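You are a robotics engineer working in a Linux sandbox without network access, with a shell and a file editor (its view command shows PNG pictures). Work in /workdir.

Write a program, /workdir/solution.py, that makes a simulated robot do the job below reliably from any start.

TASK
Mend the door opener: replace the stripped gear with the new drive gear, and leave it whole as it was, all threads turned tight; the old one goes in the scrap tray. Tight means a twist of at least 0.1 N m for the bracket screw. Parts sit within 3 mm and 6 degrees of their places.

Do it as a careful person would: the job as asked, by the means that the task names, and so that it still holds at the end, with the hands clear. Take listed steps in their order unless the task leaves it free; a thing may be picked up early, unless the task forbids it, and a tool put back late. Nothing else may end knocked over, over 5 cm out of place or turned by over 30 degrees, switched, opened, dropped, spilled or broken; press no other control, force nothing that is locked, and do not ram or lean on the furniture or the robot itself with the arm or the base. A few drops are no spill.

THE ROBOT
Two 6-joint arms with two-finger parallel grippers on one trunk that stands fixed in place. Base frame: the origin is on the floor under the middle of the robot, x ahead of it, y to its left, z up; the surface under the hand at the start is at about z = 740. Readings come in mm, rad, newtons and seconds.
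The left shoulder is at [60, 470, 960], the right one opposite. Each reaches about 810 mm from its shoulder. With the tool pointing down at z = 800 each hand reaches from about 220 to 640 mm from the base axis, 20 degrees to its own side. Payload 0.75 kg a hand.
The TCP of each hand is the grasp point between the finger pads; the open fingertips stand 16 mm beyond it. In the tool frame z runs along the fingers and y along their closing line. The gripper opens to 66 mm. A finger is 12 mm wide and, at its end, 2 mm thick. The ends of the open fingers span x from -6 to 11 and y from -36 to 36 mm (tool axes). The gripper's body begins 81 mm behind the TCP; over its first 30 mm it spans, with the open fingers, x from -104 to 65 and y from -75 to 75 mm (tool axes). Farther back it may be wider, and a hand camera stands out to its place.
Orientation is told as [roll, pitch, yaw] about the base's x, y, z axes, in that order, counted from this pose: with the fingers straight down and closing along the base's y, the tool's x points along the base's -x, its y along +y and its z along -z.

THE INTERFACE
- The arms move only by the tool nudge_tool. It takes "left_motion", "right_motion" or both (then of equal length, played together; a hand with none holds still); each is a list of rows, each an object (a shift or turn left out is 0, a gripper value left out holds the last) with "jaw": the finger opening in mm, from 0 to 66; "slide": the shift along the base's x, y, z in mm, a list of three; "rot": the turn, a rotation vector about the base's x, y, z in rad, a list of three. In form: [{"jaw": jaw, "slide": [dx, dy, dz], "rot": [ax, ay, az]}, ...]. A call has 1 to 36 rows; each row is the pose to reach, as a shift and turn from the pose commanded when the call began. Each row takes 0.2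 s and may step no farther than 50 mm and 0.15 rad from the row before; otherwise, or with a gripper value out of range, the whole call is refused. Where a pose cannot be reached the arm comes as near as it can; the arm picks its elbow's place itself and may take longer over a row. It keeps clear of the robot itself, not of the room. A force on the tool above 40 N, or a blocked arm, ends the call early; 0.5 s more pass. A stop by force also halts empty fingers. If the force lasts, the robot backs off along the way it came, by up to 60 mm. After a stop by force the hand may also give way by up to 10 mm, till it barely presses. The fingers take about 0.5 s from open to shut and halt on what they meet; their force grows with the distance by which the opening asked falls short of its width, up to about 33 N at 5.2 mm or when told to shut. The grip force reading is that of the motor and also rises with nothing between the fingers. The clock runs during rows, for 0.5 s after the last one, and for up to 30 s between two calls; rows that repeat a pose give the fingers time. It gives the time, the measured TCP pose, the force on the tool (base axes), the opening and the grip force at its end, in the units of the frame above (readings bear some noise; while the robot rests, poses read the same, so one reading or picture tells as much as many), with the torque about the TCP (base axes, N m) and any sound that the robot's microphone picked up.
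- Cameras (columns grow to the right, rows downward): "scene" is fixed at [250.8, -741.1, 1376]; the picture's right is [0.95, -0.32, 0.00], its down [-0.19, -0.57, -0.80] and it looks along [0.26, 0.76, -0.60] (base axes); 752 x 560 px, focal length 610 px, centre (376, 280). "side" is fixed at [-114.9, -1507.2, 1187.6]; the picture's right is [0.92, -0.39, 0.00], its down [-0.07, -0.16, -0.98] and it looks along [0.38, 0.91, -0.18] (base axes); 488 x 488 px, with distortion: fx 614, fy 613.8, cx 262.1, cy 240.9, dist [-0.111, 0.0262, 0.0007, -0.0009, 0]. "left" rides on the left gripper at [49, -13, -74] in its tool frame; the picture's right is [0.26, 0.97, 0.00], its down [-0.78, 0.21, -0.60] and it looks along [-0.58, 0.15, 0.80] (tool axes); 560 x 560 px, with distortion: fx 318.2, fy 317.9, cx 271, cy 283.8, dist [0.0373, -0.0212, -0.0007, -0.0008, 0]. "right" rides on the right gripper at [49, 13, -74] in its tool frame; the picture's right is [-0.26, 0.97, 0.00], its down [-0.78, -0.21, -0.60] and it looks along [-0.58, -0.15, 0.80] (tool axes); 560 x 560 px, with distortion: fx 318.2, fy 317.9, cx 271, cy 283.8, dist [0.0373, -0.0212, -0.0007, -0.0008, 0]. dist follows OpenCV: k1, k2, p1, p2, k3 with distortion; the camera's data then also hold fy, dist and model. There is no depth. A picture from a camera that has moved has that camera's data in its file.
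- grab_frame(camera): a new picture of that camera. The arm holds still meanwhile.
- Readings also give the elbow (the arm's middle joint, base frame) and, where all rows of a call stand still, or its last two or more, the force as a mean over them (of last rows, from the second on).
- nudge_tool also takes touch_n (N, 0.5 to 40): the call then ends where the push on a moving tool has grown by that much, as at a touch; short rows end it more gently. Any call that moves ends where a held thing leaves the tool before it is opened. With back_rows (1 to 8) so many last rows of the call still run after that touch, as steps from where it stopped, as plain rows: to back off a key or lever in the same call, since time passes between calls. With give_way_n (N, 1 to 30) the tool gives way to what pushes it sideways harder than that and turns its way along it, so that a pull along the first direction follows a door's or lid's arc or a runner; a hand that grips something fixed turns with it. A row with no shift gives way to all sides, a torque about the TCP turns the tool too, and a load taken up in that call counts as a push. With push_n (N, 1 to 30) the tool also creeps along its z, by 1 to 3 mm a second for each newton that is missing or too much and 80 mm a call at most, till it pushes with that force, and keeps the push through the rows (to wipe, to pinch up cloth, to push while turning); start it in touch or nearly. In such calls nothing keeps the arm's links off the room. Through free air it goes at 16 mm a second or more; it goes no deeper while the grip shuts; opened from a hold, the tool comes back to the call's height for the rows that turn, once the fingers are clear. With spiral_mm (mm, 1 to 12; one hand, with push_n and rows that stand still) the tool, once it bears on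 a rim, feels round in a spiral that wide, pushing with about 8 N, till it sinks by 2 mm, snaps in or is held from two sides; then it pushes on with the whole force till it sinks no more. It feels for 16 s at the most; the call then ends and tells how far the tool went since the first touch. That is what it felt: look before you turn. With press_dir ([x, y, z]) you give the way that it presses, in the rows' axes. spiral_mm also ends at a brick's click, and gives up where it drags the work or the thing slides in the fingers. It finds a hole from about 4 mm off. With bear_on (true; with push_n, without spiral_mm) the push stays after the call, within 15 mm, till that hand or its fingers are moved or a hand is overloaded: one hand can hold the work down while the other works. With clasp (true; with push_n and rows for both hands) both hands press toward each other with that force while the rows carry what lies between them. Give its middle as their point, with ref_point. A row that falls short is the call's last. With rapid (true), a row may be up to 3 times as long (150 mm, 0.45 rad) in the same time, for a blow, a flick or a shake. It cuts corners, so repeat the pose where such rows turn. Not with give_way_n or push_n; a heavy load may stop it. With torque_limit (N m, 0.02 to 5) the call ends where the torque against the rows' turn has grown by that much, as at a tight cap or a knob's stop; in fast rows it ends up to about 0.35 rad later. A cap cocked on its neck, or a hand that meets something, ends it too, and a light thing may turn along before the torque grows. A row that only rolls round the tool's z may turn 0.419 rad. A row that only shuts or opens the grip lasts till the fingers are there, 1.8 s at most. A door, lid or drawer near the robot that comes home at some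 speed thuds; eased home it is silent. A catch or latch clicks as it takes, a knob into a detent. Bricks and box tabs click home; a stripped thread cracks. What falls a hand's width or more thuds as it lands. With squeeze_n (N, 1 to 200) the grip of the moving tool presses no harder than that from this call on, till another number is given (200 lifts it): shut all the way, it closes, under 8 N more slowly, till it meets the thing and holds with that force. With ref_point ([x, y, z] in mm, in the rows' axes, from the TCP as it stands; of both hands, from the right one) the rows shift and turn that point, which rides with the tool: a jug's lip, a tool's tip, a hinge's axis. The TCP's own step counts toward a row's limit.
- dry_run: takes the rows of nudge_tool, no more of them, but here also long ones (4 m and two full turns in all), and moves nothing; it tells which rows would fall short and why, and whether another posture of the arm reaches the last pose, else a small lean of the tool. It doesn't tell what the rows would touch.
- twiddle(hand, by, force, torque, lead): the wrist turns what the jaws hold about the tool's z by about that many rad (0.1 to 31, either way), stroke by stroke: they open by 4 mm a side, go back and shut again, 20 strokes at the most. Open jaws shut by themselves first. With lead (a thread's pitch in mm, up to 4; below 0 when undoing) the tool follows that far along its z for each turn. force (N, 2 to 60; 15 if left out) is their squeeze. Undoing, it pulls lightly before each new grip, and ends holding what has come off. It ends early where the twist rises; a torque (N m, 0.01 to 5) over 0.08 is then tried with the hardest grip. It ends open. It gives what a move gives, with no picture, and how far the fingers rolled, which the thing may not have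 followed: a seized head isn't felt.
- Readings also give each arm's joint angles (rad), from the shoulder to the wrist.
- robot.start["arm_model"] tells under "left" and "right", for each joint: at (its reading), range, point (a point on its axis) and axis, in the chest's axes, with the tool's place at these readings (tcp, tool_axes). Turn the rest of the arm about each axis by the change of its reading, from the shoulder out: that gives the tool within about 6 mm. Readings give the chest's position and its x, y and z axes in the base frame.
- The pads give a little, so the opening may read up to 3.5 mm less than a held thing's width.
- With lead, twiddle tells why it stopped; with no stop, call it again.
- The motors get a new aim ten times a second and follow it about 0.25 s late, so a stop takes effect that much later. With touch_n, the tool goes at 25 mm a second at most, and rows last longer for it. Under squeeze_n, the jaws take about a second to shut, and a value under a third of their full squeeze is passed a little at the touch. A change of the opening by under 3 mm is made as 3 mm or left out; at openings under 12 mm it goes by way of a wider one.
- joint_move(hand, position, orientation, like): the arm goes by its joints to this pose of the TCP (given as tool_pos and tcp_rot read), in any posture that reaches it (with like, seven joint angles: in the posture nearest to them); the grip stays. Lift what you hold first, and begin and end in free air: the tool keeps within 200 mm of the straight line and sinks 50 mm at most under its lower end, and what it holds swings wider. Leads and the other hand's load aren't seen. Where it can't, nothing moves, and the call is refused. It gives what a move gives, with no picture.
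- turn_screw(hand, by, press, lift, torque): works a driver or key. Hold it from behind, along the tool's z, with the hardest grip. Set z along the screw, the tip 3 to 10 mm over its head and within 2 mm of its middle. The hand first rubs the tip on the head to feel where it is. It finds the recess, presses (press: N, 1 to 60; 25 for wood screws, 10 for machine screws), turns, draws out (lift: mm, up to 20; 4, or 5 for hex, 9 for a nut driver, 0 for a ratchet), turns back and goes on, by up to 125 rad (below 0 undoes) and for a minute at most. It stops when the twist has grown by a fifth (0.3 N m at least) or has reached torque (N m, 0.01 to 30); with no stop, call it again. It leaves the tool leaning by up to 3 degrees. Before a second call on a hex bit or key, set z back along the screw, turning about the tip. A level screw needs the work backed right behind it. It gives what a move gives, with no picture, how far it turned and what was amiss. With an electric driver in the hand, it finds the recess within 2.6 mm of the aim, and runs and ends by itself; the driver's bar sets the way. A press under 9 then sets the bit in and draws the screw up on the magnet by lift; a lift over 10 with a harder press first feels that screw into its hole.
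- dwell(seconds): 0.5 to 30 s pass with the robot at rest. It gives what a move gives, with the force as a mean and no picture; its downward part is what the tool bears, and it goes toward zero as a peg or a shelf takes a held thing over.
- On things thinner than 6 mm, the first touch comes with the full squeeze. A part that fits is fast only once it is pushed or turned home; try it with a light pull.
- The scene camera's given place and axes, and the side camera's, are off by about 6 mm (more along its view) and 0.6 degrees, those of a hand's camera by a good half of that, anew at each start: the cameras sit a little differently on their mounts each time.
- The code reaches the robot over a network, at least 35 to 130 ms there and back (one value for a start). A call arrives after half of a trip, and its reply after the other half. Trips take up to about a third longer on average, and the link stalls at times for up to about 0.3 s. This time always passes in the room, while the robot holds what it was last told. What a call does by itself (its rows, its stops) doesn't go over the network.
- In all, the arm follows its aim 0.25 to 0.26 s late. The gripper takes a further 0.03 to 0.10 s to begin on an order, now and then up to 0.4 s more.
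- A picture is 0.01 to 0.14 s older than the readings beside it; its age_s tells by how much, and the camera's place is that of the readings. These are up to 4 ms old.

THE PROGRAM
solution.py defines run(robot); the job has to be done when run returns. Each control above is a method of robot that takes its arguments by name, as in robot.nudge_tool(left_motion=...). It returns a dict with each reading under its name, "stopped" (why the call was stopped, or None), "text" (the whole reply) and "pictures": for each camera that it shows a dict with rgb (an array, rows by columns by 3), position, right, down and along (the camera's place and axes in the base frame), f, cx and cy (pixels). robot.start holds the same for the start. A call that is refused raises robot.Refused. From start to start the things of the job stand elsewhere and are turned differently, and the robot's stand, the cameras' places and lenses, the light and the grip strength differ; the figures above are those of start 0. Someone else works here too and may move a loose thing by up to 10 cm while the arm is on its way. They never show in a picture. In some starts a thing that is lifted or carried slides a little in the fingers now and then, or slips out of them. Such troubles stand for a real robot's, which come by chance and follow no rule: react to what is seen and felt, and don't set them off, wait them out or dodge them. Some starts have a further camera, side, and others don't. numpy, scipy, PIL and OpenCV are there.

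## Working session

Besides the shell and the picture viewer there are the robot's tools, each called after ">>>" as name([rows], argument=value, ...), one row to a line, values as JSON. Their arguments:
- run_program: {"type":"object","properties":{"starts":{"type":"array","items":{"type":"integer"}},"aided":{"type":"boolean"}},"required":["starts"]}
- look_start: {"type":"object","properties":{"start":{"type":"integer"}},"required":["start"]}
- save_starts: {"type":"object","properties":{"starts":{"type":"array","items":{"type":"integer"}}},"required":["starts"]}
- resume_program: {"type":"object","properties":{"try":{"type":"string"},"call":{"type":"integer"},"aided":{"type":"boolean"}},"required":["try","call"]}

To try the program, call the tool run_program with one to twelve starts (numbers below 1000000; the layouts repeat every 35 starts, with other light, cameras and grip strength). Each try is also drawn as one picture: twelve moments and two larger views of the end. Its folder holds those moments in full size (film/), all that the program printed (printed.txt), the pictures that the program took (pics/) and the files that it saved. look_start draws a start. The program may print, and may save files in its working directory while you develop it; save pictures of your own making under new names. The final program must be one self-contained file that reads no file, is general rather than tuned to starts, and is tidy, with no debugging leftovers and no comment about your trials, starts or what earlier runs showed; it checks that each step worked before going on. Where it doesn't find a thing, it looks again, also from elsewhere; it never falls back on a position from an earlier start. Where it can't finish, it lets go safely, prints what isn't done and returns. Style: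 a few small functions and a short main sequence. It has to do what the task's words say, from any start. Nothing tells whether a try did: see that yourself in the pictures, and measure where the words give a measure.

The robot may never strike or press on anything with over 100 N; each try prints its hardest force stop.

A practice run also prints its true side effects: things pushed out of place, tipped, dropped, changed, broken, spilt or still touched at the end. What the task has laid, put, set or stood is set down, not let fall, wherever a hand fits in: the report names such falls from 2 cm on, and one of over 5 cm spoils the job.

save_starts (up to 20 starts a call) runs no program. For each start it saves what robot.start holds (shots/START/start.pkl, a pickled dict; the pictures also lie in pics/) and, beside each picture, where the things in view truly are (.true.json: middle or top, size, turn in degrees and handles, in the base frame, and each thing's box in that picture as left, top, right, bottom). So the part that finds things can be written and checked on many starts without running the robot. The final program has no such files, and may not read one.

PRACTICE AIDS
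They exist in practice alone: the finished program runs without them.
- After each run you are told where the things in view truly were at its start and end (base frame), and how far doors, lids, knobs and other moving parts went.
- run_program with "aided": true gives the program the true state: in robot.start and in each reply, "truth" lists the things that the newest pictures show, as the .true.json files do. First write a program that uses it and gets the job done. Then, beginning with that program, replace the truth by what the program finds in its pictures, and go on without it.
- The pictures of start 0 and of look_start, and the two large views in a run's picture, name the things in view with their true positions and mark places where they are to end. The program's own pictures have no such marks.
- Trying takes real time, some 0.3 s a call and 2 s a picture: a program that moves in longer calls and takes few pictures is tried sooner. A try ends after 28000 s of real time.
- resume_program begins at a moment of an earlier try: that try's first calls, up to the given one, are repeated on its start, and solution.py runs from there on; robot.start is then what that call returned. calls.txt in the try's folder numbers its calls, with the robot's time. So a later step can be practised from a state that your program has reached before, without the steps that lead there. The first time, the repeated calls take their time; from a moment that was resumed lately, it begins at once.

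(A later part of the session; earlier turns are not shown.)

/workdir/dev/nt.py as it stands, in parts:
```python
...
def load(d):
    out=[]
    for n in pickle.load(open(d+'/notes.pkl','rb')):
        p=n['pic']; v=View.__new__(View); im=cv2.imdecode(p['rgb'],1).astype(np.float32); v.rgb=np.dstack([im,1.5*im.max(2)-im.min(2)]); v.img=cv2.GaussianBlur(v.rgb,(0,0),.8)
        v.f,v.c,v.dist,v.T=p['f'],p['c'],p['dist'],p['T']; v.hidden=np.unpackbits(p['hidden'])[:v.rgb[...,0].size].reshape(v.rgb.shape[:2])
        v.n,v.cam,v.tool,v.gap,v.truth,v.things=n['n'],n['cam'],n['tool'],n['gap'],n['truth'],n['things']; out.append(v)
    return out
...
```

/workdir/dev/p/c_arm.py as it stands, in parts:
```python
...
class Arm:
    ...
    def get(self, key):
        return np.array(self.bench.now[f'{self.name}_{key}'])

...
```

```bash
cd /workdir/dev; cat p/e_move.py p/f_carry.py p/g_screws.py
```

```text
# ---------------------------------------------------------------- choosing a grip and a place

def stance(arm, part, grip, T, any_yaw):
    """The cost of holding a part at T with this grip, and the part's pose at the best yaw."""
    bench, best = arm.bench, (np.inf, T)
    ahead = heading(T[:3, 3] - arm.shoulder) - heading(-grip[:, 0])
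    lift = TABLE + 130 - T[2, 3] if bench.on_shaft(T) else 40
    for option in [level(T[:3, 3], ahead + yaw) for yaw in sorted(np.arange(-5, 6) * .35, key=abs)] if any_yaw else [T]:
        hand = option @ grip
        cost = 50 * lean(hand) + 4 * arm.twist(hand) ** 2 + .3 * max(norm(arm.stretch(hand)) - 565, 0)
        if cost < best[0] and abs(arm.twist(hand)) < 2.3 and norm(arm.stretch(raised(hand, lift))) < arm.REACH:
            room = min(arm.room(hand, False), arm.room(raised(hand, lift), False))
            if not bench.on_shaft(T) and not part.round:
                room = min(room, bench.distance(apply(option, part.bulk - UP * 15), part, bench.sprocket).min() - 8)
            best = min(best, (cost + 2 * max(15 - room, 0) + 6 * max(3 - room, 0), option), key=first)
    return best


def holds(bench, part, goal=None):
    """Ways to hold a part where it is, or at a goal: the cost, the arm, the grip and the part's pose."""
    if goal is None and part.T is None:
        return [(0, bench.holder(), part.grip, None)]
    pairs = [(bench.holder(), part.grip)] if part.T is None else itertools.product(bench.arms, part.grips())
    T, any_yaw = (part.T, part.round) if goal is None else (goal, part.round or not bench.on_shaft(goal))
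    return [(cost, arm, grip, P) for arm, grip in pairs for cost, P in [stance(arm, part, grip, T, any_yaw)]]


def free_spot(bench, part, *trips):
    """The cost and pose of the best bare place for the part.

    Each further trip to that place names a part, its height there, and the holds at the trip's other end.
    """
    inside = 2 * cv2.distanceTransform(bench.table.astype(np.uint8), cv2.DIST_L2, 3)[::6, ::6].ravel()
    P = np.c_[MAP[::6, ::6].reshape(-1, 2), np.full(len(inside), TABLE)]
    P = P[(inside > 42) & (bench.distance(P, part) > part.patch[0] / 2 + 20)]
    trips = [(thing, z, sorted(ways, key=first)) for thing, z, ways in [(part, 0, holds(bench, part)), *trips]]
    best = 1e5, None
    for p in sorted(P, key=lambda p: norm(p - bench.opener.T[:3, 3])):
        away = p - bench.opener.T[:3, 3]
        cost = norm(away) / 12 + max(away[0], 0) / 6 + sum(ways[0][0] for _, _, ways in trips)
        for thing, z, ways in trips:
            extra = np.inf
            for there, arm, grip, _ in ways:
                if there < ways[0][0] + min(extra, best[0] - cost, 30):
                    extra = min(extra, there - ways[0][0] + stance(arm, thing, grip, level(p + UP * z), True)[0])
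            cost += min(extra, 1e6)
        best = min(best, (cost, level(p)), key=first)
    say('free spot', part.name, best[0], None if best[1] is None else best[1][:3, 3])  #D
    return best


def choose(bench, part, goal):
    """The arm, the grip and the part's two poses for one trip to the goal, or to a stop on the way."""
    def cheapest(goal):
        return min(((a[0] + b[0], *a[1:], b[3]) for a, b in zip(holds(bench, part), holds(bench, part, goal))), key=first)

    cost, *way = cheapest(goal)
    if part.round and part.T is None and (cost > 90 or part.misses % 3 == 0):
        cost, *way = cheapest(bare_place(bench, part))
    elif part.round and part.T is not None and cost > 50:
        relay, stop = free_spot(bench, part, (part, 0, holds(bench, part, goal)))
        if relay < cost - 10 and norm((stop - part.T)[:3, 3]) > 30:
            cost, *way = cheapest(stop)
    say('choose', part.name, way[0].name, 'cost', cost, 'tilt', np.degrees(lean(way[1])), *[f'{T[:3, 3].round()} {way[0].twist(T @ way[1]):.2f} {way[0].clearance(T @ way[1], False):.0f}' for T in way[2:] if T is not None])  #D
    if cost == np.inf:
        raise Failed(f'the {part.name} is out of reach')
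    return way


def bare_place(bench, part, *riders):
    """A place on the table for a part, where the riders can later be laid on it."""
    _, place = free_spot(bench, part, *((rider, part.height, holds(bench, rider)) for rider in riders))
    if place is None:
        raise Failed(f'there is no room for the {part.name}')
    return place
# ---------------------------------------------------------------- moving a part

SHAFT_TOP = 114.5
SHIFTS = [(0, 0, 0), (0, 0, 0), (1.5, 0, 0), (-1.5, 0, 0), (0, 1.5, 0), (0, -1.5, 0)]


def spot(arm, part):
    """Look for the part close to where it should be, and note its place. Tells whether it was seen."""
    view, bench = arm.view(), arm.bench
    if bench.on_shaft(part.T):
        T, good = part.fit(view, part.T, (2, 2, 3), (.01, .01), (5, 3, 2, 2))
        say('spot on shaft', part.name, gap_to(part.T, T)[:3], np.degrees(gap_to(part.T, T)[3:]), good); tell(bench, part.name)  #D
        return view.located and good > .45 and norm(gap_to(part.T, T)[:3]) < 4
    T, good = part.search(view, part.T[2, 3], part.T, 130)
    say('spot', part.name, gap_to(part.T, T)[:3], np.degrees(gap_to(part.T, T)[3:]), good); tell(bench, part.name)  #D
    if good > part.sure:
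        part.T = flat(T)
    return good > part.sure


def confirm(arm, thing):
    """Make sure that a thing is still about where it was. If not, find it and start over."""
    was = thing.T
    if not spot(arm, thing):
        if not arm.bench.on_shaft(was):
            arm.bench.find(thing)
        raise Missed(f'the {thing.name} is not where it was')
    if norm((thing.T - was)[:2, 3]) > 20:
        raise Missed(f'the {thing.name} has moved')


def take(arm, part, grip, start):
    """Pinch the part and lift it clear."""
    arm.jaw(min(part.width + 24, 64), 1)
    arm.travel(arm.over(start @ grip, 40))
    confirm(arm, part)
    start = level(part.T[:3, 3], heading((start if part.round else part.T)[:, 0]))
    arm.settle(arm.over(start @ grip), 2)
    arm.go(raised(start @ grip, 2), 8)
    arm.settle(start @ grip, 1.3)
    arm.jaw(0, 3, squeeze_n=200)
    say('pinched', part.name, gap_to(start @ grip, arm.true())[:3], arm.get('finger_gap'), arm.get('ft_force'))  #D
    arm.load, part.grip, part.held, part.places, part.T = part, grip, inv(arm.true()) @ start, [start], None
    part.held[1, 3] = 0
    for _ in range(3):
        if arm.holds() and arm.clearance(arm.true()) < 6 or arm.true()[2, 3] < (start @ grip)[2, 3] + 15:
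            arm.go(raised(arm.over(start @ grip), 4), 6, free=False)
    arm.check_grip()


def in_hand(arm, part):
    """Note how the part sits in the fingers now."""
    view, tool = arm.view(), arm.true()
    axes = turn(UP * heading(np.cross(tool[:3, 1], UP)))
    T, good = part.fit(view, tool @ part.held, (3, .7, 3), (.01, .07), axes=axes, height=part.pinch)
    say('in hand', part.name, gap_to(part.held, inv(tool) @ T)[:3], np.degrees(gap_to(part.held, inv(tool) @ T)[3:]), good, 'at', T[:3, 3], arm.get('finger_gap')); tell(arm.bench, part.name)  #D
    if good > .45:
        part.held = inv(tool) @ T
    arm.check_grip()


def peek(arm, goal, base):
    """Look past the load at the thing that it is to go on. Gives the goal as seen from there."""
    above, was = raised(arm.over(goal @ arm.load.grip), 15), base.T
    arm.travel(max((above @ pose((0, y, 0)) for y in (-55, 55)), key=lambda T: min(arm.room(T), 15) - T[0, 3] / 100))
    if base is not arm.bench.opener:
        confirm(arm, base)
    elif not arm.view().located:
        raise Missed('the opener is not in view')
    return pose((base.T - was)[:3, 3]) @ goal


def put(arm, part, goal):
    """Bring the held part over the goal, lower it until it rests, and let go."""
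    bench, hand = arm.bench, goal @ part.grip
    arm.travel(arm.over(hand))
    part.places.insert(0, goal)
    in_hand(arm, part)
    hand = pose(goal[:3, 3] - (hand @ part.held)[:3, 3]) @ hand
    arm.settle(arm.over(hand), 2)
    if bench.on_shaft(goal):
        arm.land(part.held[:3, 3], apply(bench.opener.T, UP * SHAFT_TOP) + SHIFTS[part.misses % 6], 5, 7)
    arm.lower(hand)
    arm.press(-UP, 7, 15)
    say('pressed', gap_to(hand, arm.true())[:3], arm.get('ft_force'))  #D
    if arm.true()[2, 3] > hand[2, 3] + 9:
        arm.go(arm.over(hand), 8, free=False)
        raise Missed(f'the {part.name} does not go down')
    part.T = goal
    arm.jaw(min(part.width + 20, 64))
    arm.load = None
    arm.go(arm.over(arm.true(), 40), 12, free=False)
    confirm(arm, part)


def move(bench, part, goal, base=None):
    """Move a part to the goal, which may lie on another thing, in one trip or more."""
    for _ in range(3):
        arm, grip, start, end = choose(bench, part, goal)
        if start is not None:
            take(arm, part, grip, start)
        arrives = norm((end - goal)[:3, 3]) < 1
        put(arm, part, peek(arm, end, base) if arrives and base else end)
        if arrives:
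            return
    raise Failed(f'the {part.name} could not be moved')


def recover(bench):
    """After a miss: see where a lost load has gone, and fit the working arm to the opener afresh."""
    arm = bench.working
    part = arm.load
    if part:
        part.misses += 1
    if part and not arm.holds():
        arm.load = None
        arm.go(raised(arm.true(), 25), free=False)
        arm.jaw(64)
        for part.T in part.places:
            arm.travel(arm.over(part.T @ part.grip, 40))
            if part is bench.driver or spot(arm, part):
                break
        else:
            bench.find(part)
    if bench.opener.T is not None:
        orient(bench, arm)
# ---------------------------------------------------------------- turning a screw by hand

RISE, PITCH, STROKE = 6, 1, 2.8


def leaning(arm, p, reach=585):
    """The pose with the fingertips at p that leans outward no more than the arm's reach needs."""
    poses = [pose(p, pointing(heading(p - arm.shoulder), tilt)) @ pose((0, 0, -16)) for tilt in np.arange(0, .3, .01)]
    return next((T for T in poses if norm(arm.stretch(T)) < reach), poses[-1])


def spun(T, angle):
    return T @ level((0, 0, 0), angle)


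def head_height(arm, seated):
    """How far a screw's head stands over its seat, as seen from two sides."""
    arm.jaw(30, 1)
    arm.go(spun(leaning(arm, seated + UP * 25), arm.wrist()), free=False)
    for angles in ((-1.3, 1.3), (.8, -.8)):
        T, doubt, seen = pose(seated + UP * RISE / 2), spread(1, 1, 4, .01, .01, .01), True
        for angle in angles:
            arm.roll(angle - arm.wrist())
            view = arm.view()
            T, good, doubt = fit(view, HEAD, T, T[:3, 3], doubt, reaches=(8, 5, 3, 2, 2))
            seen &= view.located and good > .7
            say('  head', T[:3, 3] - seated, good, view.located); tell(arm.bench, 'bracket screw')  #D
        if seen:
            return T[2, 3] - seated[2]
    raise Missed('a screw is not in its hole')


def stroke(arm, p, way):
    """Pinch a head with the fingertips at p and roll it, inward if way is 1. Tells whether it turned freely."""
    arm.jaw(21, 1)
    arm.go(spun(leaning(arm, p + UP * 9), arm.wrist()), free=False)
    arm.roll(-way * STROKE - arm.wrist())
    arm.go(spun(leaning(arm, p), arm.wrist()), 5, free=False)
    a = apply(arm.true(), (0, 0, 16)) - p  #D
    free = arm.roll(way * STROKE - arm.wrist(), wait=3, jaw=0, **{'torque_limit': .06} if way > 0 else {})
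    say('  stroke', a, apply(arm.true(), (0, 0, 16)) - p, arm.get('ft_force'), arm.get('finger_gap'))  #D
    if arm.get('finger_gap') < 8:
        arm.go(raised(arm.true(), 12), free=False)
    return free and arm.get('finger_gap') > 8


def spin(bench, name, way):
    """Run a screw in to its seat (way 1) or out of its thread (way -1) with the fingers."""
    seated = apply(bench.opener.T, SCREWS[name])
    arm, left = bench.nearest(pose(seated)), RISE
    arm.jaw(30, 1)
    arm.travel(leaning(arm, seated + UP * 25))
    for _ in range(4):
        arm.view()
        for k in range(int(left / PITCH * np.pi / STROKE) + 3):
            if not stroke(arm, seated - UP, way) and (way > 0 or k > 1):
                break
        height = head_height(arm, seated)
        left = height if way > 0 else RISE - height
        if left < 1.2:
            return
    raise Failed(f'the {name} screw does not turn')
```

```bash
cd /workdir/dev; cat p/h_driver.py p/y_main.py p/harness.py; cat mp.py; cat sm.py; cat ed.py; cat tl.sh
```

```text
# ---------------------------------------------------------------- tightening with the screwdriver

HANDLE, BIT, SLANT, SWEEP, TIGHT = 132, 4.5, .43, .9, .3


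def take_driver(bench):
    """Draw the screwdriver out of its block, with the hand tilted against it."""
    arm, block, driver = bench.nearest(bench.driver.T), bench.block, bench.driver
    arm.jaw(64, 1)
    for _ in range(4):
        ahead, was = heading(driver.T[:3, 3] - arm.shoulder), block.T
        arm.travel(arm.within_reach(pose(driver.T[:3, 3] + UP * 255, pointing(ahead)) @ pose((30, 0, 0))))
        view = arm.view()
        T, good = block.search(view, TABLE, block.T, 130)
        say('block', gap_to(block.T, T)[:3], good); tell(bench, 'screw block', 'screwdriver')  #D
        if good > .55:
            block.T = flat(T)
        else:
            bench.find(block)
        driver.T = block.T @ HOLSTER
        ends = [P[:3, 3] - driver.T[:3, 3] for P in view.patches(yellow, driver.T[2, 3] + 195, (34, 34))]
        axis = min(ends, key=norm, default=np.full(3, 99))
        say('driver', axis)  #D
        if good > .55 and norm((block.T - was)[:2, 3]) < 25 and norm(axis[:2]) < 18:
            break
    else:
        raise Failed('the screwdriver was not found in its block')
    square = (heading(driver.T[:, 0]) - ahead + np.pi / 4) % (np.pi / 2) - np.pi / 4
    driver.T = pose(driver.T[:3, 3], turn(np.cross(UP, axis / norm(axis))) @ turn(UP * (ahead + square)))
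    grip = pose(UP * HANDLE, pointing(0, SLANT)) @ pose((-2, 0, 0))
    hand = driver.T @ grip
    arm.go(raised(hand, 115))
    arm.go(hand, 12)
    arm.settle(hand, 1.5)
    arm.jaw(0, 3, squeeze_n=200)
    say('pinched', gap_to(hand, arm.true())[:3], arm.get('finger_gap'), arm.get('ft_force'))  #D
    driver.grip, driver.held = grip, inv(raised(grip, (arm.true() - hand)[2, 3]))
    arm.load, driver.places, driver.T = driver, [driver.T], None
    arm.go(raised(hand, 85), 8, free=False)
    say('lifted', gap_to(hand, arm.true())[:3], arm.get('finger_gap'), arm.get('ft_force'))  #D
    arm.check_grip()


def dark_spot(views, u, span=36):
    """The middle of the small patch near the pixel u that is dark in all these views, if there is one."""
    x, y = np.maximum(u - span, 0).astype(int)
    light = np.max([view.rgb[y:y + 2 * span, x:x + 2 * span, :3].max(2) for view in views], 0)
    sharp, soft = (cv2.GaussianBlur(light, (0, 0), sigma) for sigma in (1, 3))
    around = cv2.morphologyEx(soft, cv2.MORPH_CLOSE, np.ones((21, 21)))
    at = np.unravel_index(np.argmin(soft / around), soft.shape)
    _, labels, sizes, middles = cv2.connectedComponentsWithStats((sharp < .7 * sharp[at] + .3 * around[at]).astype(np.uint8))
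    say('dark', middles[labels[at]] + (x, y), sizes[labels[at], 2:], soft[at] / around[at])  #D
    return middles[labels[at]] + (x, y) if sizes[labels[at], 2:4].max() < 18 and soft[at] < .8 * around[at] else None


def hover(arm, T):
    """Hold the screwdriver at the pose T and note how it sits in the fingers. Gives the last view."""
    driver, views = arm.load, []
    for shift in (14, 0, -14, 0):
        arm.travel(arm.within_reach(T @ pose((0, shift, abs(shift))) @ inv(driver.held), 2))
        views.append(arm.view())
        now, eye = arm.true() @ driver.held, views[-1].T[:3, 3]
        pinch, bit = apply(arm.true(), (2, 0, 0)), apply(now, UP * BIT)
        u = None if shift else dark_spot(views, views[-1].project(bit))
        if u is not None:
            ray = views[-1].ray(u)
            axis = pinch - eye - ray * ((bit - eye) @ now[:3, 2]) / (ray @ now[:3, 2])
            driver.held = inv(arm.true()) @ pose(pinch, turn(np.cross(now[:3, 2], axis / norm(axis)))) @ pose(-pinch) @ now
            say('tip', driver.held[:3, 3], (arm.true() @ driver.held)[:3, 3]); tell(arm.bench, 'screwdriver')  #D
            return views[-1]
    raise Missed('the tip of the screwdriver was not seen')


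def pinpoint(view, E, p):
    """Where the view shows the small round mark E that should lie at the point p."""
    T, good, _ = best_fit(fit(view, E, pose(p), p, spread(4, 4, .1, .01, .01, .01), guess, (5, 3, 2, 2))
                          for guess in sweep(view, E, pose(p), 15, 2, 2) + [pose(p)])
    say('pinpoint', T[:3, 3] - p, good)  #D
    return T[:3, 3] if good > .6 else p


def driving(arm, head, angle, height):
    """The screwdriver's pose over a head, leaning outward no more than the arm's reach needs."""
    for tilt in np.arange(0, .33, .01):
        T = pose(head, pointing(heading(head - arm.shoulder), tilt) @ DOWN) @ level((0, 0, 0), angle)
        if norm(arm.stretch(T @ inv(arm.load.held))) < 592:
            break
    return T @ pose((.4 * min(height, 0), 0, height))


def drive(arm, head):
    """Swing the hand round the tip that bears on a head. Tells whether the screw came tight."""
    driver, twists, trim = arm.load, [0], np.zeros(3)
    for angle in np.linspace(SWEEP, -SWEEP, 17):
        T = driving(arm, head + trim, angle, -10)
        arm.go(T @ inv(driver.held), free=False)
        arm.check_grip()
        trim[:2] += .4 * (head - (arm.true() @ driver.held)[:3, 3])[:2]
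        twists.append(arm.get('moment') @ T[:3, 2])
        v = View(arm.bench.picture(arm.name), arm.true() @ arm.mount); arm.bench.note(arm, v)  #D
        say('  sweep', angle, (arm.true() @ driver.held)[:3, 3] - head, arm.get('ft_force') @ T[:3, :3], twists[-1], [t['yaw'] for t in DEV.get('truth', []) if t['name'] == 'bracket screw' and abs(t['centre'][1] - head[1]) < 30])  #D
        tight = min(twists[-2:]) > TIGHT or twists[-1] > 1.5 * TIGHT
        if tight:
            break
    arm.go(driving(arm, head, angle + .08, 20) @ inv(driver.held), 6, free=False)
    return tight


def tighten(bench, name):
    """Tighten a screw with the screwdriver."""
    if not bench.holder():
        take_driver(bench)
    arm, driver, place = bench.holder(), bench.driver, apply(bench.opener.T, SCREWS[name])
    for shift in SHIFTS:
        view = hover(arm, driving(arm, apply(bench.opener.T, SCREWS['right']), SWEEP, 22))
        if name != 'right':
            arm.travel(driving(arm, place, SWEEP, 22) @ inv(driver.held))
            view = arm.view()
        head = pinpoint(view, HEAD, place) + shift
        say('lean', lean(driving(arm, head, SWEEP, 0)), lean(driving(arm, head, 0, 0)))  #D
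        arm.go(driving(arm, head, SWEEP, 14) @ inv(driver.held))
        arm.land(driver.held[:3, 3], head, 4.5, 4)
        if drive(arm, head):
            return
    raise Failed(f'the {name} screw does not come tight')


def return_driver(bench):
    """Stand the screwdriver in its hole again."""
    arm, block, driver = bench.holder(), bench.block, bench.driver
    if not arm:
        return
    yaw = heading(driver.places[0][:, 0])
    view = hover(arm, level(apply(block.T @ HOLSTER, UP * 92), yaw) @ pose((-24, 12, 0)))
    T, good = block.fit(view, block.T, (5, 5, 2), (.01, .01))
    say('block', gap_to(block.T, T)[:3], good)  #D
    block.T = flat(T) if good > .45 else block.T
    hole = pinpoint(view, HOLE, apply(block.T @ HOLSTER, UP * 65))
    hand = level(hole - UP * 65, yaw) @ inv(driver.held)
    arm.go(raised(hand, 82))
    arm.land(driver.held[:3, 3], hole + SHIFTS[driver.misses % 6], 6, 8)
    arm.lower(hand)
    arm.press(-UP, 5, 9)
    say('stood', gap_to(hand, arm.true())[:3], arm.get('ft_force'))  #D
    if arm.true()[2, 3] > hand[2, 3] + 15:
        arm.go(raised(hand, 90), 8, free=False)
        raise Missed('the screwdriver does not go into its block')
    arm.jaw(60)
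    arm.load, driver.T = None, hand @ driver.held
    arm.go(raised(arm.true(), 115), 15, free=False)
# ---------------------------------------------------------------- the job

def park(bench, part, *riders):
    move(bench, part, bare_place(bench, part, *riders))


def lay_on(bench, part, base, height):
    move(bench, part, raised(base.T, height), base)


def refit(bench, part):
    lay_on(bench, part, bench.opener, part.seat)


def go_home(bench):
    for arm in bench.arms:
        arm.travel_alone(arm.home)


def attempt(bench, action, *arguments):
    """Do one step, and start it over after a miss."""
    for tries_left in range(6, -1, -1):
        try:
            if tries_left < 6:
                recover(bench)
            return action(bench, *arguments)
        except (Missed, bench.robot.Refused) as trouble:
            say('MISSED', trouble)  #D
            if not tries_left:
                raise Failed(trouble) from trouble


def plan(bench):
    return [('find the things', survey),
            ('take off the cap', park, bench.cap),
            ('take off the sprocket', park, bench.sprocket, bench.bracket),
            ('undo the left screw', spin, 'left', -1),
            ('undo the right screw', spin, 'right', -1),
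            ('take off the bracket', lay_on, bench.bracket, bench.sprocket, bench.sprocket.height),
            ('put the stripped gear in the tray', lay_on, bench.old, bench.tray, 4),
            ('fit the new gear', refit, bench.new),
            ('put the bracket back', refit, bench.bracket),
            ('run in the right screw', spin, 'right', 1),
            ('run in the left screw', spin, 'left', 1),
            ('tighten the right screw', tighten, 'right'),
            ('tighten the left screw', tighten, 'left'),
            ('put the screwdriver back', return_driver),
            ('put the sprocket back', refit, bench.sprocket),
            ('put the cap back', refit, bench.cap),
            ('clear the hands', go_home)]


# ---- development harness
import zlib, base64, pickle, traceback, time
np.set_printoptions(precision=2, suppress=True, linewidth=220)
DEV = {}


def say(*a):
    a = ['%4d %5.0f' % (DEV['n'], DEV['bench'].now['clock']), *[('%.2f' % x if isinstance(x, float) else x) for x in a]]
    print(*a, file=open('say.txt', 'a'))
    if str(a[1]).startswith(('## end', '## FAIL')):
        print(*a)


def tell(bench, *names):
    """truth as the newest reply has it"""
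    for t in DEV.get('truth', []):
        if any(n in t['name'] for n in names):
            say('   *', t['name'], t.get('centre'), t.get('yaw'), t.get('tilt'))


def run(robot):
    import copy
    states, log, notes = {}, [], []
    DEV['n'] = 0

    def keep(step):
        b = DEV['bench']
        robot_, b.robot = b.robot, None
        now, b.now = b.now, {k: v for k, v in b.now.items() if k not in ('pictures', 'truth', 'text', 'arm_model')}
        if step >= 0 or DEV['n'] not in states:
            states[DEV['n']] = zlib.compress(pickle.dumps((step, DEV['n'], dump(b))))
        b.robot, b.now = robot_, now

    def dump(b):
        things = {k: {a: getattr(t, a) for a in ('T', 'held', 'grip', 'places', 'misses') if hasattr(t, a)} for k, t in b.things.items()}
        arms = [{k: v for k, v in a.__dict__.items() if k not in ('bench', 'load')} for a in b.arms]
        loads = [[k for k, t in b.things.items() if t is a.load] for a in b.arms]
        return things, arms, loads, np.packbits(b.table), b.now

    plain = Bench.call

    def call(self, name, **kw):
        keep(-1)
        DEV['n'] += 1
        reply = plain(self, name, **kw)
        if 'truth' in reply:
            DEV['truth'] = reply['truth']
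        log.append((DEV['n'], name, kw, {k: v for k, v in reply.items() if k != 'pictures'}))
        return reply

    def note(self, arm, view):
        pic = dict(rgb=cv2.imencode('.png', view.rgb[..., :3].astype(np.uint8))[1], f=view.f, c=view.c, dist=view.dist, T=view.T,
                   hidden=np.packbits(view.hidden))
        notes.append(dict(n=DEV['n'], cam=arm.name if arm else 'scene', pic=pic, tool=arm.true() if arm else None,
                          gap=arm.get('finger_gap') if arm else None, truth=DEV.get('truth'),
                          things={k: (t.T, t.held) for k, t in self.things.items()}))
    Bench.call, Bench.note = call, note
    first = 0
    if STATE:
        first, DEV['n'], (things, arms, loads, table, now) = pickle.loads(zlib.decompress(base64.b64decode(STATE)))
        init, Arm.__init__ = Arm.__init__, lambda self, bench, name: None
        bench = Bench(robot)
        for k, d in things.items():
            bench.things[k].__dict__.update(d)
        for a, d, load in zip(bench.arms, arms, loads):
            a.__dict__.update(d, bench=bench, load=bench.things[load[0]] if load else None)
        bench.table = np.unpackbits(table)[:bench.table.size].reshape(bench.table.shape).astype(bool)
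        if 'left_tool_pos' not in bench.now:
            bench.now = now
    else:
        bench = Bench(robot)
    DEV['bench'] = bench
    k = first
    try:
        steps = plan(bench)
        for k, (text, action, *args) in enumerate(steps):
            if 0 <= first <= k < LAST:
                keep(k)
                say('##', k, text)
                t0 = time.process_time()
                attempt(bench, action, *args)
        k = min(LAST, len(steps))
        if first >= 0: keep(k)
        say('## end', k, 'cpu', time.process_time())
        if 'extra' in globals():
            extra(bench)
    except Exception:
        print(traceback.format_exc().splitlines()[-1]); say(traceback.format_exc())
        say('## FAILED in', k)
    finally:
        pickle.dump(log, open('log.pkl', 'wb'))
        pickle.dump(notes, open('notes.pkl', 'wb'))
        pickle.dump(states, open('states.pkl', 'wb'))
"""mp.py [last=N] [from=RUN:START:STEP|cCALL] [x=extra] [final]"""
import zlib,sys,pickle,base64,glob,re
o=dict(a.split('=') if '=' in a else (a,1) for a in sys.argv[1:]); state=None
src='\n\n'.join(open(f).read().rstrip('\n')+'\n' for f in sorted(glob.glob('/workdir/dev/p/[a-y]_*.py')))
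if 'final' in o:
    src=''.join(l for l in src.splitlines(True) if not l.rstrip().endswith('#D'))+'\n\n'+open('/workdir/dev/p/z_run.py').read()
else:
    if 'from' in o:
        r,st,k=o['from'].split(':'); d=glob.glob(f'/workdir/runs/{int(r):03d}_start{st}')[0]
        n,s=[(n,s) for n,s in pickle.load(open(d+'/states.pkl','rb')).items() if (n==int(k[1:]) if k[0]=='c' else pickle.loads(zlib.decompress(s))[0]==int(k))][0]
        state=base64.b64encode(s if k[0]!='c' and 'step' not in o else zlib.compress(pickle.dumps((int(o.get('step',-1)),*pickle.loads(zlib.decompress(s))[1:])))).decode(); print('resume',d.split('/')[-1],'call',n)
    if 'x' in o: src+='\n\n'+open(f"/workdir/dev/{o['x']}.py").read()
    src+=open('/workdir/dev/p/harness.py').read()+f"\nSTATE = {state!r}\nLAST = {o.get('last',99)}\n"
open(o.get('out','/workdir/solution.py'),'w').write(src); compile(src,'s','exec')
"""sm.py run : summary of troubles"""
import sys,glob,re
for r in sys.argv[1:]:
  for d in sorted(glob.glob(f'/workdir/runs/{int(r):03d}_*')):
    L=open(d+'/say.txt').read().splitlines(); step=''; out=[]; rocks={}; land=[]; sweeps=0
    for l in L:
        w=l.split()
        if len(w)<3: continue
        if w[2]=='##': step=w[3]
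        if w[2]=='rock': rocks[step]=rocks.get(step,0)+1
        if w[2]=='landed': land.append(w[-1])
        if w[2]=='lean': sweeps+=1
        if w[2]=='MISSED' or w[2]=='STOPPED' and not ('twist' in l or 'torque' in l): out.append(f'   [{step}] {w[0]} '+' '.join(w[2:])[:110])
        if 'Failed' in w[0] or 'Error' in w[0]: out.append('   '+l[:150])
    print(d.split('/')[-1],' '.join(L[-1].split()[:6]),'| rocks',rocks,'land',','.join(land),'sweeps',sweeps); out and print('\n'.join(out))
def sub(f,a,b,n=1):
    f='/workdir/dev/p/'+f; s=open(f).read(); assert s.count(a)==n,(f,a,s.count(a)); open(f,'w').write(s.replace(a,b))
#!/bin/bash
# tl.sh run start n : last n lines before the traceback
f=/workdir/runs/$(printf %03d $1)_start$2/say.txt
echo "=== $1:$2"; sed '/Traceback/,$d' $f | grep -v "  route " | tail -n $3 | cut -c1-190
```

```bash
cd /workdir/dev; python3 sm.py 52 | cut -c1-170 | head -70; grep -n "" ../runs/052_start3/say.txt | sed -n '1,200p' | grep -v " route " | awk -F: '$1>20' | head -50 | cut -c1-200; cat lg.py; cat hist.py
```

```text
052_start0 297 526 ## FAILED in 6 | rocks {} land  sweeps 0
   [6] 203 MISSED the scrap tray is not where it was
   [6] 212 MISSED the scrap tray is not where it was
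   [6] 221 MISSED the scrap tray is not where it was
   [6] 250 MISSED the scrap tray is not where it was
   [6] 259 MISSED the scrap tray is not where it was
   [6] 268 MISSED the scrap tray is not where it was
   [6] 297 MISSED the scrap tray is not where it was
   <run_path>.Failed: the scrap tray is not where it was
052_start1 213 420 ## FAILED in 5 | rocks {} land  sweeps 0
   [5] 183 MISSED the sprocket is not where it was
   [5] 188 MISSED the sprocket is not where it was
   [5] 193 MISSED the sprocket is not where it was
   [5] 198 MISSED the sprocket is not where it was
   [5] 203 MISSED the sprocket is not where it was
   [5] 208 MISSED the sprocket is not where it was
   [5] 213 MISSED the sprocket is not where it was
   <run_path>.Failed: the sprocket is not where it was
052_start10 355 609 ## FAILED in 6 | rocks {} land  sweeps 0
   [6] 233 MISSED the scrap tray is not where it was
   [6] 240 MISSED the scrap tray is not where it was
   [6] 262 MISSED the scrap tray is not where it was
   [6] 305 MISSED the scrap tray is not where it was
   [6] 312 MISSED the scrap tray is not where it was
   [6] 319 MISSED the scrap tray is not where it was
   [6] 355 MISSED the scrap tray is not where it was
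   <run_path>.Failed: the scrap tray is not where it was
052_start11 433 770 ## FAILED in 10 | rocks {'7': 1, '8': 2} land 6,10 sweeps 0
   [5] 178 MISSED the sprocket is not where it was
   [5] 183 MISSED the sprocket is not where it was
   [5] 188 MISSED the sprocket is not where it was
   [5] 193 MISSED the sprocket is not where it was
   [5] 198 MISSED the sprocket is not where it was
   [5] 203 MISSED the sprocket is not where it was
   <run_path>.Failed: the left screw does not turn
052_start3 93 125 ## FAILED in 2 | rocks {} land  sweeps 0
   [2] 47 STOPPED stopped in row 12 (left hand): the held thing left the tool; the commanded pose is now the measured on
   [2] 48 MISSED the sprocket is not in the hand
   <run_path>.Failed: the sprocket was not found
052_start7 218 395 ## FAILED in 5 | rocks {} land  sweeps 0
   [3] 110 STOPPED stopped in row 10 (left hand): the held thing left the tool; the commanded pose is now the measured on
   [5] 186 STOPPED stopped in row 14 (right hand): the held thing left the tool; the commanded pose is now the measured o
   [5] 187 MISSED the bracket is not in the hand
   [5] 201 STOPPED stopped in row 9 (right hand): the force on the tool passed its limit at 49 N (the readings are from a
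   [5] 203 STOPPED stopped in row 9 (right hand): the force on the tool passed its limit at 49 N (the readings are from a
   [5] 205 STOPPED stopped in row 9 (right hand): the force on the tool passed its limit at 49 N (the readings are from a
   [5] 207 STOPPED stopped in row 5 (right hand): the force on the tool passed its limit at 40 N (the readings are from a
   [5] 208 MISSED the right arm was stopped on its way
   [5] 209 STOPPED stopped in row 4 (right hand): the force on the tool passed its limit at 40 N (the readings are from a
   [5] 210 MISSED the right arm was stopped on its way
   [5] 211 STOPPED stopped in row 4 (right hand): the force on the tool passed its limit at 40 N (the readings are from a
   [5] 212 MISSED the right arm was stopped on its way
   [5] 213 STOPPED stopped in row 4 (right hand): the force on the tool passed its limit at 40 N (the readings are from a
   [5] 214 MISSED the right arm was stopped on its way
   [5] 215 STOPPED stopped in row 5 (right hand): the force on the tool passed its limit at 40 N (the readings are from a
   [5] 216 MISSED the right arm was stopped on its way
   [5] 217 STOPPED stopped in row 5 (right hand): the force on the tool passed its limit at 52 N (the readings are from a
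   [5] 218 MISSED the right arm was stopped on its way
   <run_path>.Failed: the right arm was stopped on its way
21:  18    32    * shaft cap [450.0, 60.0, 851.0] -90.00 0
22:  22    37 pinched shaft cap [ 0.16 -0.55 -0.11] 22.3 [0.1 0.7 4. ]
24:  27    46   locate left [-0.99 -2.03 -0.18] [ 0.12  0.07 -0.19] 0.68 [0.4  0.94 0.66]
25:  27    46 in hand shaft cap [ 0.47 -0.08  0.89] [-0.    0.14  0.  ] 1.00 at [327.79  54.63 768.29] 22.3
26:  27    46    * shaft cap [337.0, 61.0, 778.0] -99.00 0
27:  31    51    lower [ 0.8   0.02 14.51] [ 0. -1.  2.]
28:  32    54    lower [ 0.24  0.28 -1.02] [ 1.  -1.8  2.9]
29:  33    54 pressed [ 0.45 -0.02 -1.22] [-0.5  0.7  8.5]
30:  36    58   locate left [0.11 0.29 0.07] [-0.02 -0.07 -0.03] 0.71 [0.23 0.51 0.46]
31:  36    58 spot shaft cap [ 0.41  0.   -0.63] [ 0.01 -0.08  0.  ] 1.00
32:  36    58    * shaft cap [340.0, 62.0, 748.0] -98.00 0
33:  36    58 ## 2 take off the sprocket
34:  36    58 free spot sprocket 21.74 [294. 164. 740.]
35:  36    58 choose sprocket left cost 2.40 tilt 0.00 [442.  55. 825.] 0.00 48 [294. 164. 740.] -0.00 46
37:  41    65   locate left [1.13 0.57 0.13] [-0.06 -0.03  0.12] 0.97 [0.21 0.27 0.22]
38:  41    65 spot on shaft sprocket [-0.53  0.11  0.15] [ 0. -0.  0.] 0.73
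39:  41    65    * chain sprocket [450.0, 60.0, 833.0] -90.00 0
40:  46    72 pinched sprocket [ 0.04 -0.52  1.51] 22.3 [ 1.3 -1.3  0.5]
41:  47    76 STOPPED stopped in row 12 (left hand): the held thing left the tool; the commanded pose is now the measured one [441.61  52.93 901.05] 0.0
42:  48    77 MISSED the sprocket is not in the hand
44:  52    80   locate left [ 0.31  0.11 -0.14] [ 0.03 -0.02 -0.  ] 0.91 [0.19 0.24 0.19]
45:  52    80 spot on shaft sprocket [ 0.31  0.14 -0.33] [-0.  0.  0.] 0.12
46:  52    80    * chain sprocket [448.0, 63.0, 854.0] -94.00 28
47:  53    80 find sprocket [387.74 162.91 740.49] 0.37
49:  55    84   locate left [-0.38 -0.58  0.35] [-0.16  0.06  0.03] 0.86 [0.77 0.75 0.51]
50:  55    84 find sprocket [500.55  47.64 739.71] 0.40
51:  56    84 find sprocket [383.42 162.01 740.16] 0.39
53:  58    87   locate left [-0.89 -0.81  0.96] [ 0.01  0.01 -0.18] 0.89 [0.55 0.7  0.41]
54:  58    87 find sprocket [590.23 210.17 739.3 ] 0.26
55:  59    87 find sprocket [388.06 162.73 740.5 ] 0.40
58:  62    94   locate right [ 1.44 -0.77  0.42] [-0.07 -0.27 -0.06] 0.98 [1.6  1.4  1.34]
59:  62    94 find sprocket None 0.00
60:  63    94 find sprocket [387.91 162.76 740.27] 0.37
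62:  65    97   locate right [ 0.18  0.3  -0.52] [0.73 0.09 0.34] 0.99 [0.83 1.09 1.  ]
63:  65    97 find sprocket None 0.00
64:  66    97 find sprocket [383.51 162.47 740.17] 0.37
67:  69   103   locate left [ 0.34  1.01 -0.7 ] [0.18 0.11 0.1 ] 0.94 [1.01 0.6  0.79]
68:  69   103 find sprocket [483.27 208.3  739.6 ] 0.18
69:  70   103 find sprocket [387.53 162.99 740.23] 0.37
71:  72   106   locate left [-0.04 -0.1  -0.44] [-0.04  0.01 -0.06] 0.90 [0.78 0.72 0.72]
72:  72   106 find sprocket [513.57   0.88 739.79] 0.29
73:  73   106 find sprocket [383.9  162.42 740.34] 0.39
76:  76   111   locate right [ 1.   -1.41 -0.2 ] [-0.3   0.1  -0.13] 0.97 [1.38 0.98 1.26]
77:  76   111 find sprocket [494.18  14.07 739.42] 0.19
78:  77   111 find sprocket [383.29 161.6  740.31] 0.38
80:  79   114   locate right [0.72 0.62 1.2 ] [ 0.11 -0.02  0.05] 0.98 [1.29 1.14 1.36]
81:  79   114 find sprocket [567.09  32.46 741.21] 0.19
82:  80   114 find sprocket [383.19 162.02 740.1 ] 0.36
85:  83   118   locate left [-0.35  1.08 -0.68] [0.2  0.08 0.12] 0.98 [1.24 0.73 0.9 ]
86:  83   118 find sprocket None 0.00
import pickle,glob,sys,numpy as np
np.set_printoptions(precision=2,suppress=True,linewidth=220)
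a=sys.argv[1:]
d=glob.glob(f'/workdir/runs/{int(a[0]):03d}_start{a[1]}')[0]
for i,n,kw,r in pickle.load(open(d+'/log.pkl','rb')):
    if not int(a[2])<=i<=int(a[3]): continue
    h='left' if 'left_motion' in kw or kw.get('hand')=='left' else 'right'
    if h+'_tool_pos' not in r or n=='grab_frame': print(i,n,kw); continue
    m=kw.get(h+'_motion',[{}])
    t=[l for l in r['text'].split('\n') if not l.startswith(('left_', 'right_', 'chest', 'clock','truth'))]
    print(i,h[0],len(m),np.array(m[-1].get('slide',[])).round(0),m[-1].get('jaw'),'->',np.array(r[h+'_tool_pos']),'F',np.array(r[h+'_ft_force']),'gap',r[h+'_finger_gap'],' '.join(t)[:200])
"""hist.py run [names]: jumps of things that are not near a hand"""
from nt import *
for d in rundirs(int(sys.argv[1])):
    last={}
    for i,n,kw,r in pickle.load(open(d+'/log.pkl','rb')):
        for t in r.get('truth',[]) if n=='grab_frame' else []:
            if t.get('centre') is None or t['name']=='bracket screw': continue
            c=np.array(t['centre']); k=t['name']
            if k in last and norm(c-last[k][1])>4 and (len(sys.argv)>2 and any(a in k for a in sys.argv[2:]) or abs(c[2]-last[k][1][2])<2 and c[2]<790 or k=='screw block'): print(d[-8:],k,last[k],'->',i,c)
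            last[k]=i,c
```

```bash
cd /workdir/dev; cat > sl.py <<'E'
import pickle,glob,sys,numpy as np
for d in sorted(glob.glob('/workdir/runs/*')):
    try: L=pickle.load(open(d+'/log.pkl','rb'))
    except Exception as e: continue
    ev=[]
    for e in L:
        if len(e)!=4: continue
        i,n,kw,r=e
        s=str(r.get('stopped'))
        if 'left the tool' in s:
            h='left' if 'left_motion' in kw else 'right'
            ev.append((i,h[0],np.round(r[h+'_tool_pos']).tolist(),r[h+'_finger_gap']))
    if int(d.split('/')[-1][:3])>=40 or ev: print(d.split('/')[-1],len(L),ev)
E
python3 sl.py; python3 lg.py 52 3 41 48; cat ../runs/052_start3/calls.txt | sed -n 44,50p | cut -c1-400; ls ../runs/052_start3
```

```text
040_start26 51 []
041_start26 93 []
042_start2 315 []
042_start5 299 []
043_start2 175 [(371, 'l', [441.0, -11.0, 834.0], 0.0), (384, 'l', [441.0, -11.0, 832.0], 0.0), (391, 'l', [440.0, -11.0, 832.0], 0.0), (459, 'l', [442.0, 105.0, 832.0], 0.0), (466, 'l', [440.0, 109.0, 831.0], 0.0), (473, 'l', [441.0, 106.0, 831.0], 0.0), (480, 'l', [440.0, 114.0, 831.0], 0.0)]
044_start12 21 []
044_start2 21 []
044_start26 21 []
044_start5 21 []
045_start2 14 []
046_start5 12 []
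047_start2 189 []
048_start2 100 []
049_start2 103 []
050_start0 246 []
050_start1 297 []
050_start10 542 [(317, 'r', [405.0, -49.0, 832.0], 0.0), (368, 'l', [400.0, 69.0, 832.0], 0.0)]
050_start11 507 [(321, 'r', [446.0, -143.0, 835.0], 0.0), (373, 'r', [454.0, -41.0, 835.0], 0.0)]
050_start15 564 [(339, 'l', [392.0, 7.0, 835.0], 0.0), (386, 'l', [408.0, 123.0, 835.0], 0.0)]
050_start3 476 [(305, 'r', [455.0, -6.0, 836.0], 0.0), (318, 'r', [449.0, 0.0, 840.0], 0.0), (365, 'l', [460.0, 120.0, 832.0], 0.0)]
050_start7 223 []
050_start9 198 []
051_start15 143 []
052_start0 297 []
052_start1 213 []
052_start10 355 []
052_start11 433 []
052_start3 93 [(47, 'l', [451.0, 59.0, 900.0], 0.0)]
052_start7 218 [(110, 'l', [458.0, 26.0, 833.0], 0.0), (186, 'r', [449.0, -42.0, 888.0], 0.0)]
41 grab_frame {'camera': 'left'}
42 l 9 [ -2.  -1. -40.] None -> [454.1  59.  850.8] F [ 1.  -0.9  3. ] gap 46.4 left joints allow a turn about the tool's z of: [2.967, -2.967]
43 l 2 [ 1. -1.  6.] None -> [454.   58.9 850.3] F [ 1.8 -1.   0.6] gap 46.4 left joints allow a turn about the tool's z of: [2.967, -2.967]
44 l 2 [-0.  0. -1.] None -> [453.9  58.8 850.1] F [ 2.6 -1.7 -0.4] gap 46.4 left joints allow a turn about the tool's z of: [2.967, -2.967]
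45 l 2 [-0.  0. -1.] None -> [453.8  58.9 850. ] F [ 1.8 -0.9  0.1] gap 46.4 left joints allow a turn about the tool's z of: [2.967, -2.967]
46 l 3 [0. 0. 0.] 0 -> [452.5  58.5 849.9] F [ 1.3 -1.3  0.5] gap 22.3 left joints allow a turn about the tool's z of: [2.967, -2.967]
47 l 13 [ 1.  1. 64.] None -> [451.2  58.9 900.4] F [ 3.9 -3.2  1.3] gap 0.0 left joints allow a turn about the tool's z of: [2.967, -2.967] stopped in row 12 (left hand): the held thing left the tool; the commanded pose is now the measured one
48 l 1 [] None -> [451.2  58.9 900.4] F [-1.1  1.4 -0.3] gap 0.0 
44 70.2 s nudge_tool
45 71.2 s nudge_tool
46 72.5 s nudge_tool
47 76.1 s nudge_tool
48 76.9 s joint_move
49 77.9 s nudge_tool
50 79.3 s nudge_tool
calls.txt
film
film.png
log.pkl
notes.pkl
pics
printed.txt
say.txt
solution.py
states.pkl
```

```bash
cd /workdir/runs; grep -H "in hand" 04[1-9]*/say.txt 05*/say.txt | sed 's/\/say.txt://' | awk '{ $3=""; print }' | sed 's/ at \[.*\]//' | cut -c1-120 | python3 -c "
import sys,re
for l in sys.stdin:
    v=[[float(x) for x in m.split()] for m in re.findall(r'\[([^\]]*)\]',l)]
    if max(map(abs,v[0]))>2 or max(map(abs,v[1]))>3.5: print(l.rstrip())
"; grep -H "in hand" 04[1-9]*/say.txt 05*/say.txt | wc -l; cat 052_start3/printed.txt | head; cd ../dev; python3 hist.py 50; python3 hist.py 52
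```

```text
041_start26 101  in hand sprocket [ 2.16 0.21 -1.58] [-0.79 -0.69 0.15] 0.76 22.1
041_start26 140  in hand sprocket [ 4.25 0.2 -1.77] [ 0.17 0.38 -0.02] 0.85 22.1
042_start2 265  in hand new gear [-6.38 0.03 -0.39] [ 0. 0.93 -0. ] 0.55 28.9
042_start5 229  in hand stripped gear [ 1.34 -0.07 -2.34] [ 0.03 -0.13 0. ] 0.58 28.9
050_start1 205  in hand stripped gear [ 1.75 -0.09 -2.16] [ 0.03 -0.03 -0. ] 0.79 28.8
050_start11 201  in hand stripped gear [-2.89 -0.08 -0.82] [ 0.02 -1.22 -0. ] 0.47 28.8
050_start15 230  in hand stripped gear [ 0.82 -0.1 -2.47] [ 0.03 -1.03 -0.01] 0.70 28.7
050_start3 228  in hand new gear [ 2.4 -0.05 2. ] [0.01 0.31 0. ] 0.46 28.1
052_start11 232  in hand stripped gear [-2.83 -0.03 -0.51] [ 0.01 -1.14 -0.01] 0.48 28.8
052_start11 253  in hand new gear [ 2.15 -0.16 3.02] [ 0.01 -1.12 -0. ] 0.74 28.2
86
<run_path>.Failed: the sprocket was not found
  93   125 ## FAILED in 2
_start10 stripped gear (209, array([400.,  10., 789.])) -> 216 [ 635. -215.  789.]
_start11 chain sprocket (496, array([293., -48., 748.])) -> 507 [340.   0. 748.]
```

```bash
cd /workdir/dev; sed -n '/## 3/,/## 4/p' ../runs/052_start7/say.txt | grep -v " route " | cut -c1-170;  sed -n '/## 3/,/## 4/p' ../runs/052_start0/say.txt | grep -v " route " | cut -c1-170; sed -n '/## 10/,$p' ../runs/052_start11/say.txt | grep -v " route " | head -24| cut -c1-170
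```

```text
  61    92 ## 3 undo the left screw
  65   102   locate left [ 3.    3.56 -0.08] [-0.06  0.11  0.3 ] 0.93 [0.22 0.2  0.31]
  70   111   stroke [-1.15 -0.31  0.55] [0.11 0.62 1.56] [ 4.6 -6.1  9.2] 9.2
  75   123   stroke [-0.86 -0.07  0.62] [0.24 0.38 0.85] [ 3.7 -3.1 11.4] 9.5
  80   135   stroke [-0.7  -0.51  0.64] [0.34 0.03 1.03] [ 2.8 -1.9  8.7] 9.5
  85   147   stroke [-1.24  0.38  0.56] [-0.08  1.    0.61] [ 2.4 -1.9 11.5] 9.5
  90   159   stroke [-0.31  0.09  0.75] [0.04 0.36 1.13] [-4.1  3.1  5.6] 9.5
  95   171   stroke [-1.09  0.43  0.54] [-0.08  0.85  0.83] [-9.8 11.7  6.2] 9.5
 100   183   stroke [-0.7   0.83  0.55] [ 0.49 -0.11  1.14] [-0.2  1.4  8.6] 9.5
 105   194   stroke [-0.3  -0.6   0.53] [0.5  0.36 0.53] [-2.1  3.1  6.1] 9.5
 110   205 STOPPED stopped in row 10 (left hand): the held thing left the tool; the commanded pose is now the measured one [468.57  29.22 833.21] 0.0
 111   206   stroke [-1.73 -0.45  0.62] [7.8  8.57 0.7 ] [ 7.1 -9.   5.8] 0.0
 116   210   locate left [ 0.06 -0.58  0.66] [-0.02  0.04 -0.02] 0.79 [0.22 0.21 0.28]
 116   210   head [0.26 0.19 6.9 ] 1.00 True
 116   210    * bracket screw [450.0, 18.0, 817.0] 174.00 0
 116   210    * bracket screw [450.0, -98.0, 811.0] -90.00 0
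 118   212   locate left [-0.28  0.38 -0.74] [ 0.04  0.13 -0.27] 0.79 [0.26 0.18 0.21]
 118   212   head [0.33 0.25 6.73] 0.43 True
 118   212    * bracket screw [450.0, 18.0, 817.0] 174.00 0
 118   212    * bracket screw [450.0, -98.0, 811.0] -90.00 0
 120   213   locate left [0.45 0.17 0.32] [-0.01  0.1   0.09] 0.67 [0.18 0.24 0.25]
 120   213   head [ 0.49 -0.06  5.61] 1.00 True
 120   213    * bracket screw [450.0, 18.0, 817.0] 174.00 0
 120   213    * bracket screw [450.0, -98.0, 811.0] -90.00 0
 122   215   locate left [ 0.32 -0.53  0.35] [-0.1  -0.02  0.22] 0.55 [0.18 0.19 0.25]
 122   215   head [0.47 0.35 6.4 ] 1.00 True
 122   215    * bracket screw [450.0, 18.0, 817.0] 174.00 0
 122   215    * bracket screw [450.0, -98.0, 811.0] -90.00 0
 122   215 ## 4 undo the right screw
  52    84 ## 3 undo the left screw
  56    94   locate left [ 0.49  0.37 -0.25] [-0.06  0.1   0.19] 0.93 [0.24 0.16 0.26]
  61   103   stroke [-0.57  0.8  -0.23] [0.3  0.58 1.4 ] [-2.6  3.4 10.4] 9.0
  66   114   stroke [ 0.2   0.18 -0.34] [ 0.58 -0.26  0.04] [ 1.6 -1.8 11.6] 9.5
  71   126   stroke [-1.51 -0.16 -0.25] [0.17 0.69 0.03] [-11.   13.    5.6] 9.5
  76   137   stroke [-1.25  0.12 -0.3 ] [0.38 0.69 0.14] [-0.2  2.  10.1] 9.5
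  81   149   stroke [ 0.03  0.02 -0.07] [ 0.61 -0.02 -0.02] [ 3.  -3.  10.4] 9.5
  86   160   stroke [-0.57  0.43 -0.27] [0.52 0.55 0.2 ] [-3.   3.3 10.7] 9.5
  91   171   stroke [-0.93 -0.7  -0.22] [ 0.89 -0.56  0.46] [-0.5  0.8  7.8] 9.5
  96   183   stroke [-0.1 -0.6 -0.3] [ 0.76 -0.22 -0.11] [-6.5  8.   4.3] 9.8
 101   194   stroke [-1.06 -0.92 -0.3 ] [ 0.54  0.73 -0.22] [-10.6  10.4   4.2] 9.5
 105   198   locate left [-0.41 -0.15 -0.31] [-0.    0.06 -0.09] 0.84 [0.21 0.19 0.29]
 105   198   head [0.28 0.02 6.85] 1.00 True
 105   198    * bracket screw [450.0, 18.0, 817.0] -110.00 0
 105   198    * bracket screw [450.0, -98.0, 811.0] -90.00 0
 107   200   locate left [-0.25  0.3  -0.14] [-0.07  0.02  0.06] 0.87 [0.16 0.16 0.16]
 107   200   head [0.54 0.29 6.1 ] 1.00 True
 107   200    * bracket screw [450.0, 18.0, 817.0] -110.00 0
 107   200    * bracket screw [450.0, -98.0, 811.0] -90.00 0
 107   200 ## 4 undo the right screw
 377   699 ## 10 run in the left screw
 382   708   locate right [-0.37  0.07 -0.86] [0.06 0.04 0.09] 0.84 [0.24 0.22 0.24]
 387   717 STOPPED stopped in row 8 (right hand): the torque grew by the amount asked; the commanded pose is now the measured one [462.6  -39.52 832.04] 9.6
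 388   717   stroke [ 0.53  0.18 -0.54] [ 0.1  -0.4  -0.45] [-3.8 -3.7 -3.7] 9.6
 392   721   locate right [-0.38 -0.03  0.1 ] [-0.02 -0.03 -0.05] 0.86 [0.19 0.19 0.16]
 392   721   head [-0.54  0.38  5.94] 1.00 True
 392   721    * bracket screw [450.0, -32.0, 817.0] -178.00 0
 392   721    * bracket screw [450.0, -148.0, 811.0] -145.00 0
 394   723   locate right [0.23 0.18 0.08] [ 0.01 -0.03  0.05] 0.96 [0.17 0.16 0.23]
 394   723   head [-0.52  0.18  6.3 ] 1.00 True
 394   723    * bracket screw [450.0, -32.0, 817.0] -178.00 0
 394   723    * bracket screw [450.0, -148.0, 811.0] -145.00 0
 395   723   locate right [0.14 0.17 0.02] [ 0.02 -0.02 -0.02] 0.93 [0.17 0.15 0.23]
 400   733 STOPPED stopped in row 8 (right hand): the torque grew by the amount asked; the commanded pose is now the measured one [462.36 -38.28 832.32] 9.6
 401   733   stroke [-0.07 -0.03 -0.16] [-0.19  0.72 -0.07] [-8.8 -9.4 -5.6] 9.6
 405   737   locate right [-0.24 -0.25 -0.16] [-0.04  0.09 -0.01] 0.87 [0.16 0.18 0.15]
 405   737   head [-0.5   0.35  5.78] 1.00 True
 405   737    * bracket screw [450.0, -32.0, 817.0] 108.00 0
 405   737    * bracket screw [450.0, -148.0, 811.0] -145.00 0
 407   739   locate right [0.23 0.11 0.24] [ 0.02 -0.05 -0.01] 1.00 [0.14 0.15 0.22]
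 407   739   head [-0.43  0.2   6.11] 1.00 True
 407   739    * bracket screw [450.0, -32.0, 817.0] 108.00 0
 407   739    * bracket screw [450.0, -148.0, 811.0] -145.00 0
 408   739   locate right [0.04 0.02 0.11] [ 0.01 -0.01 -0.03] 1.00 [0.14 0.15 0.23]
```

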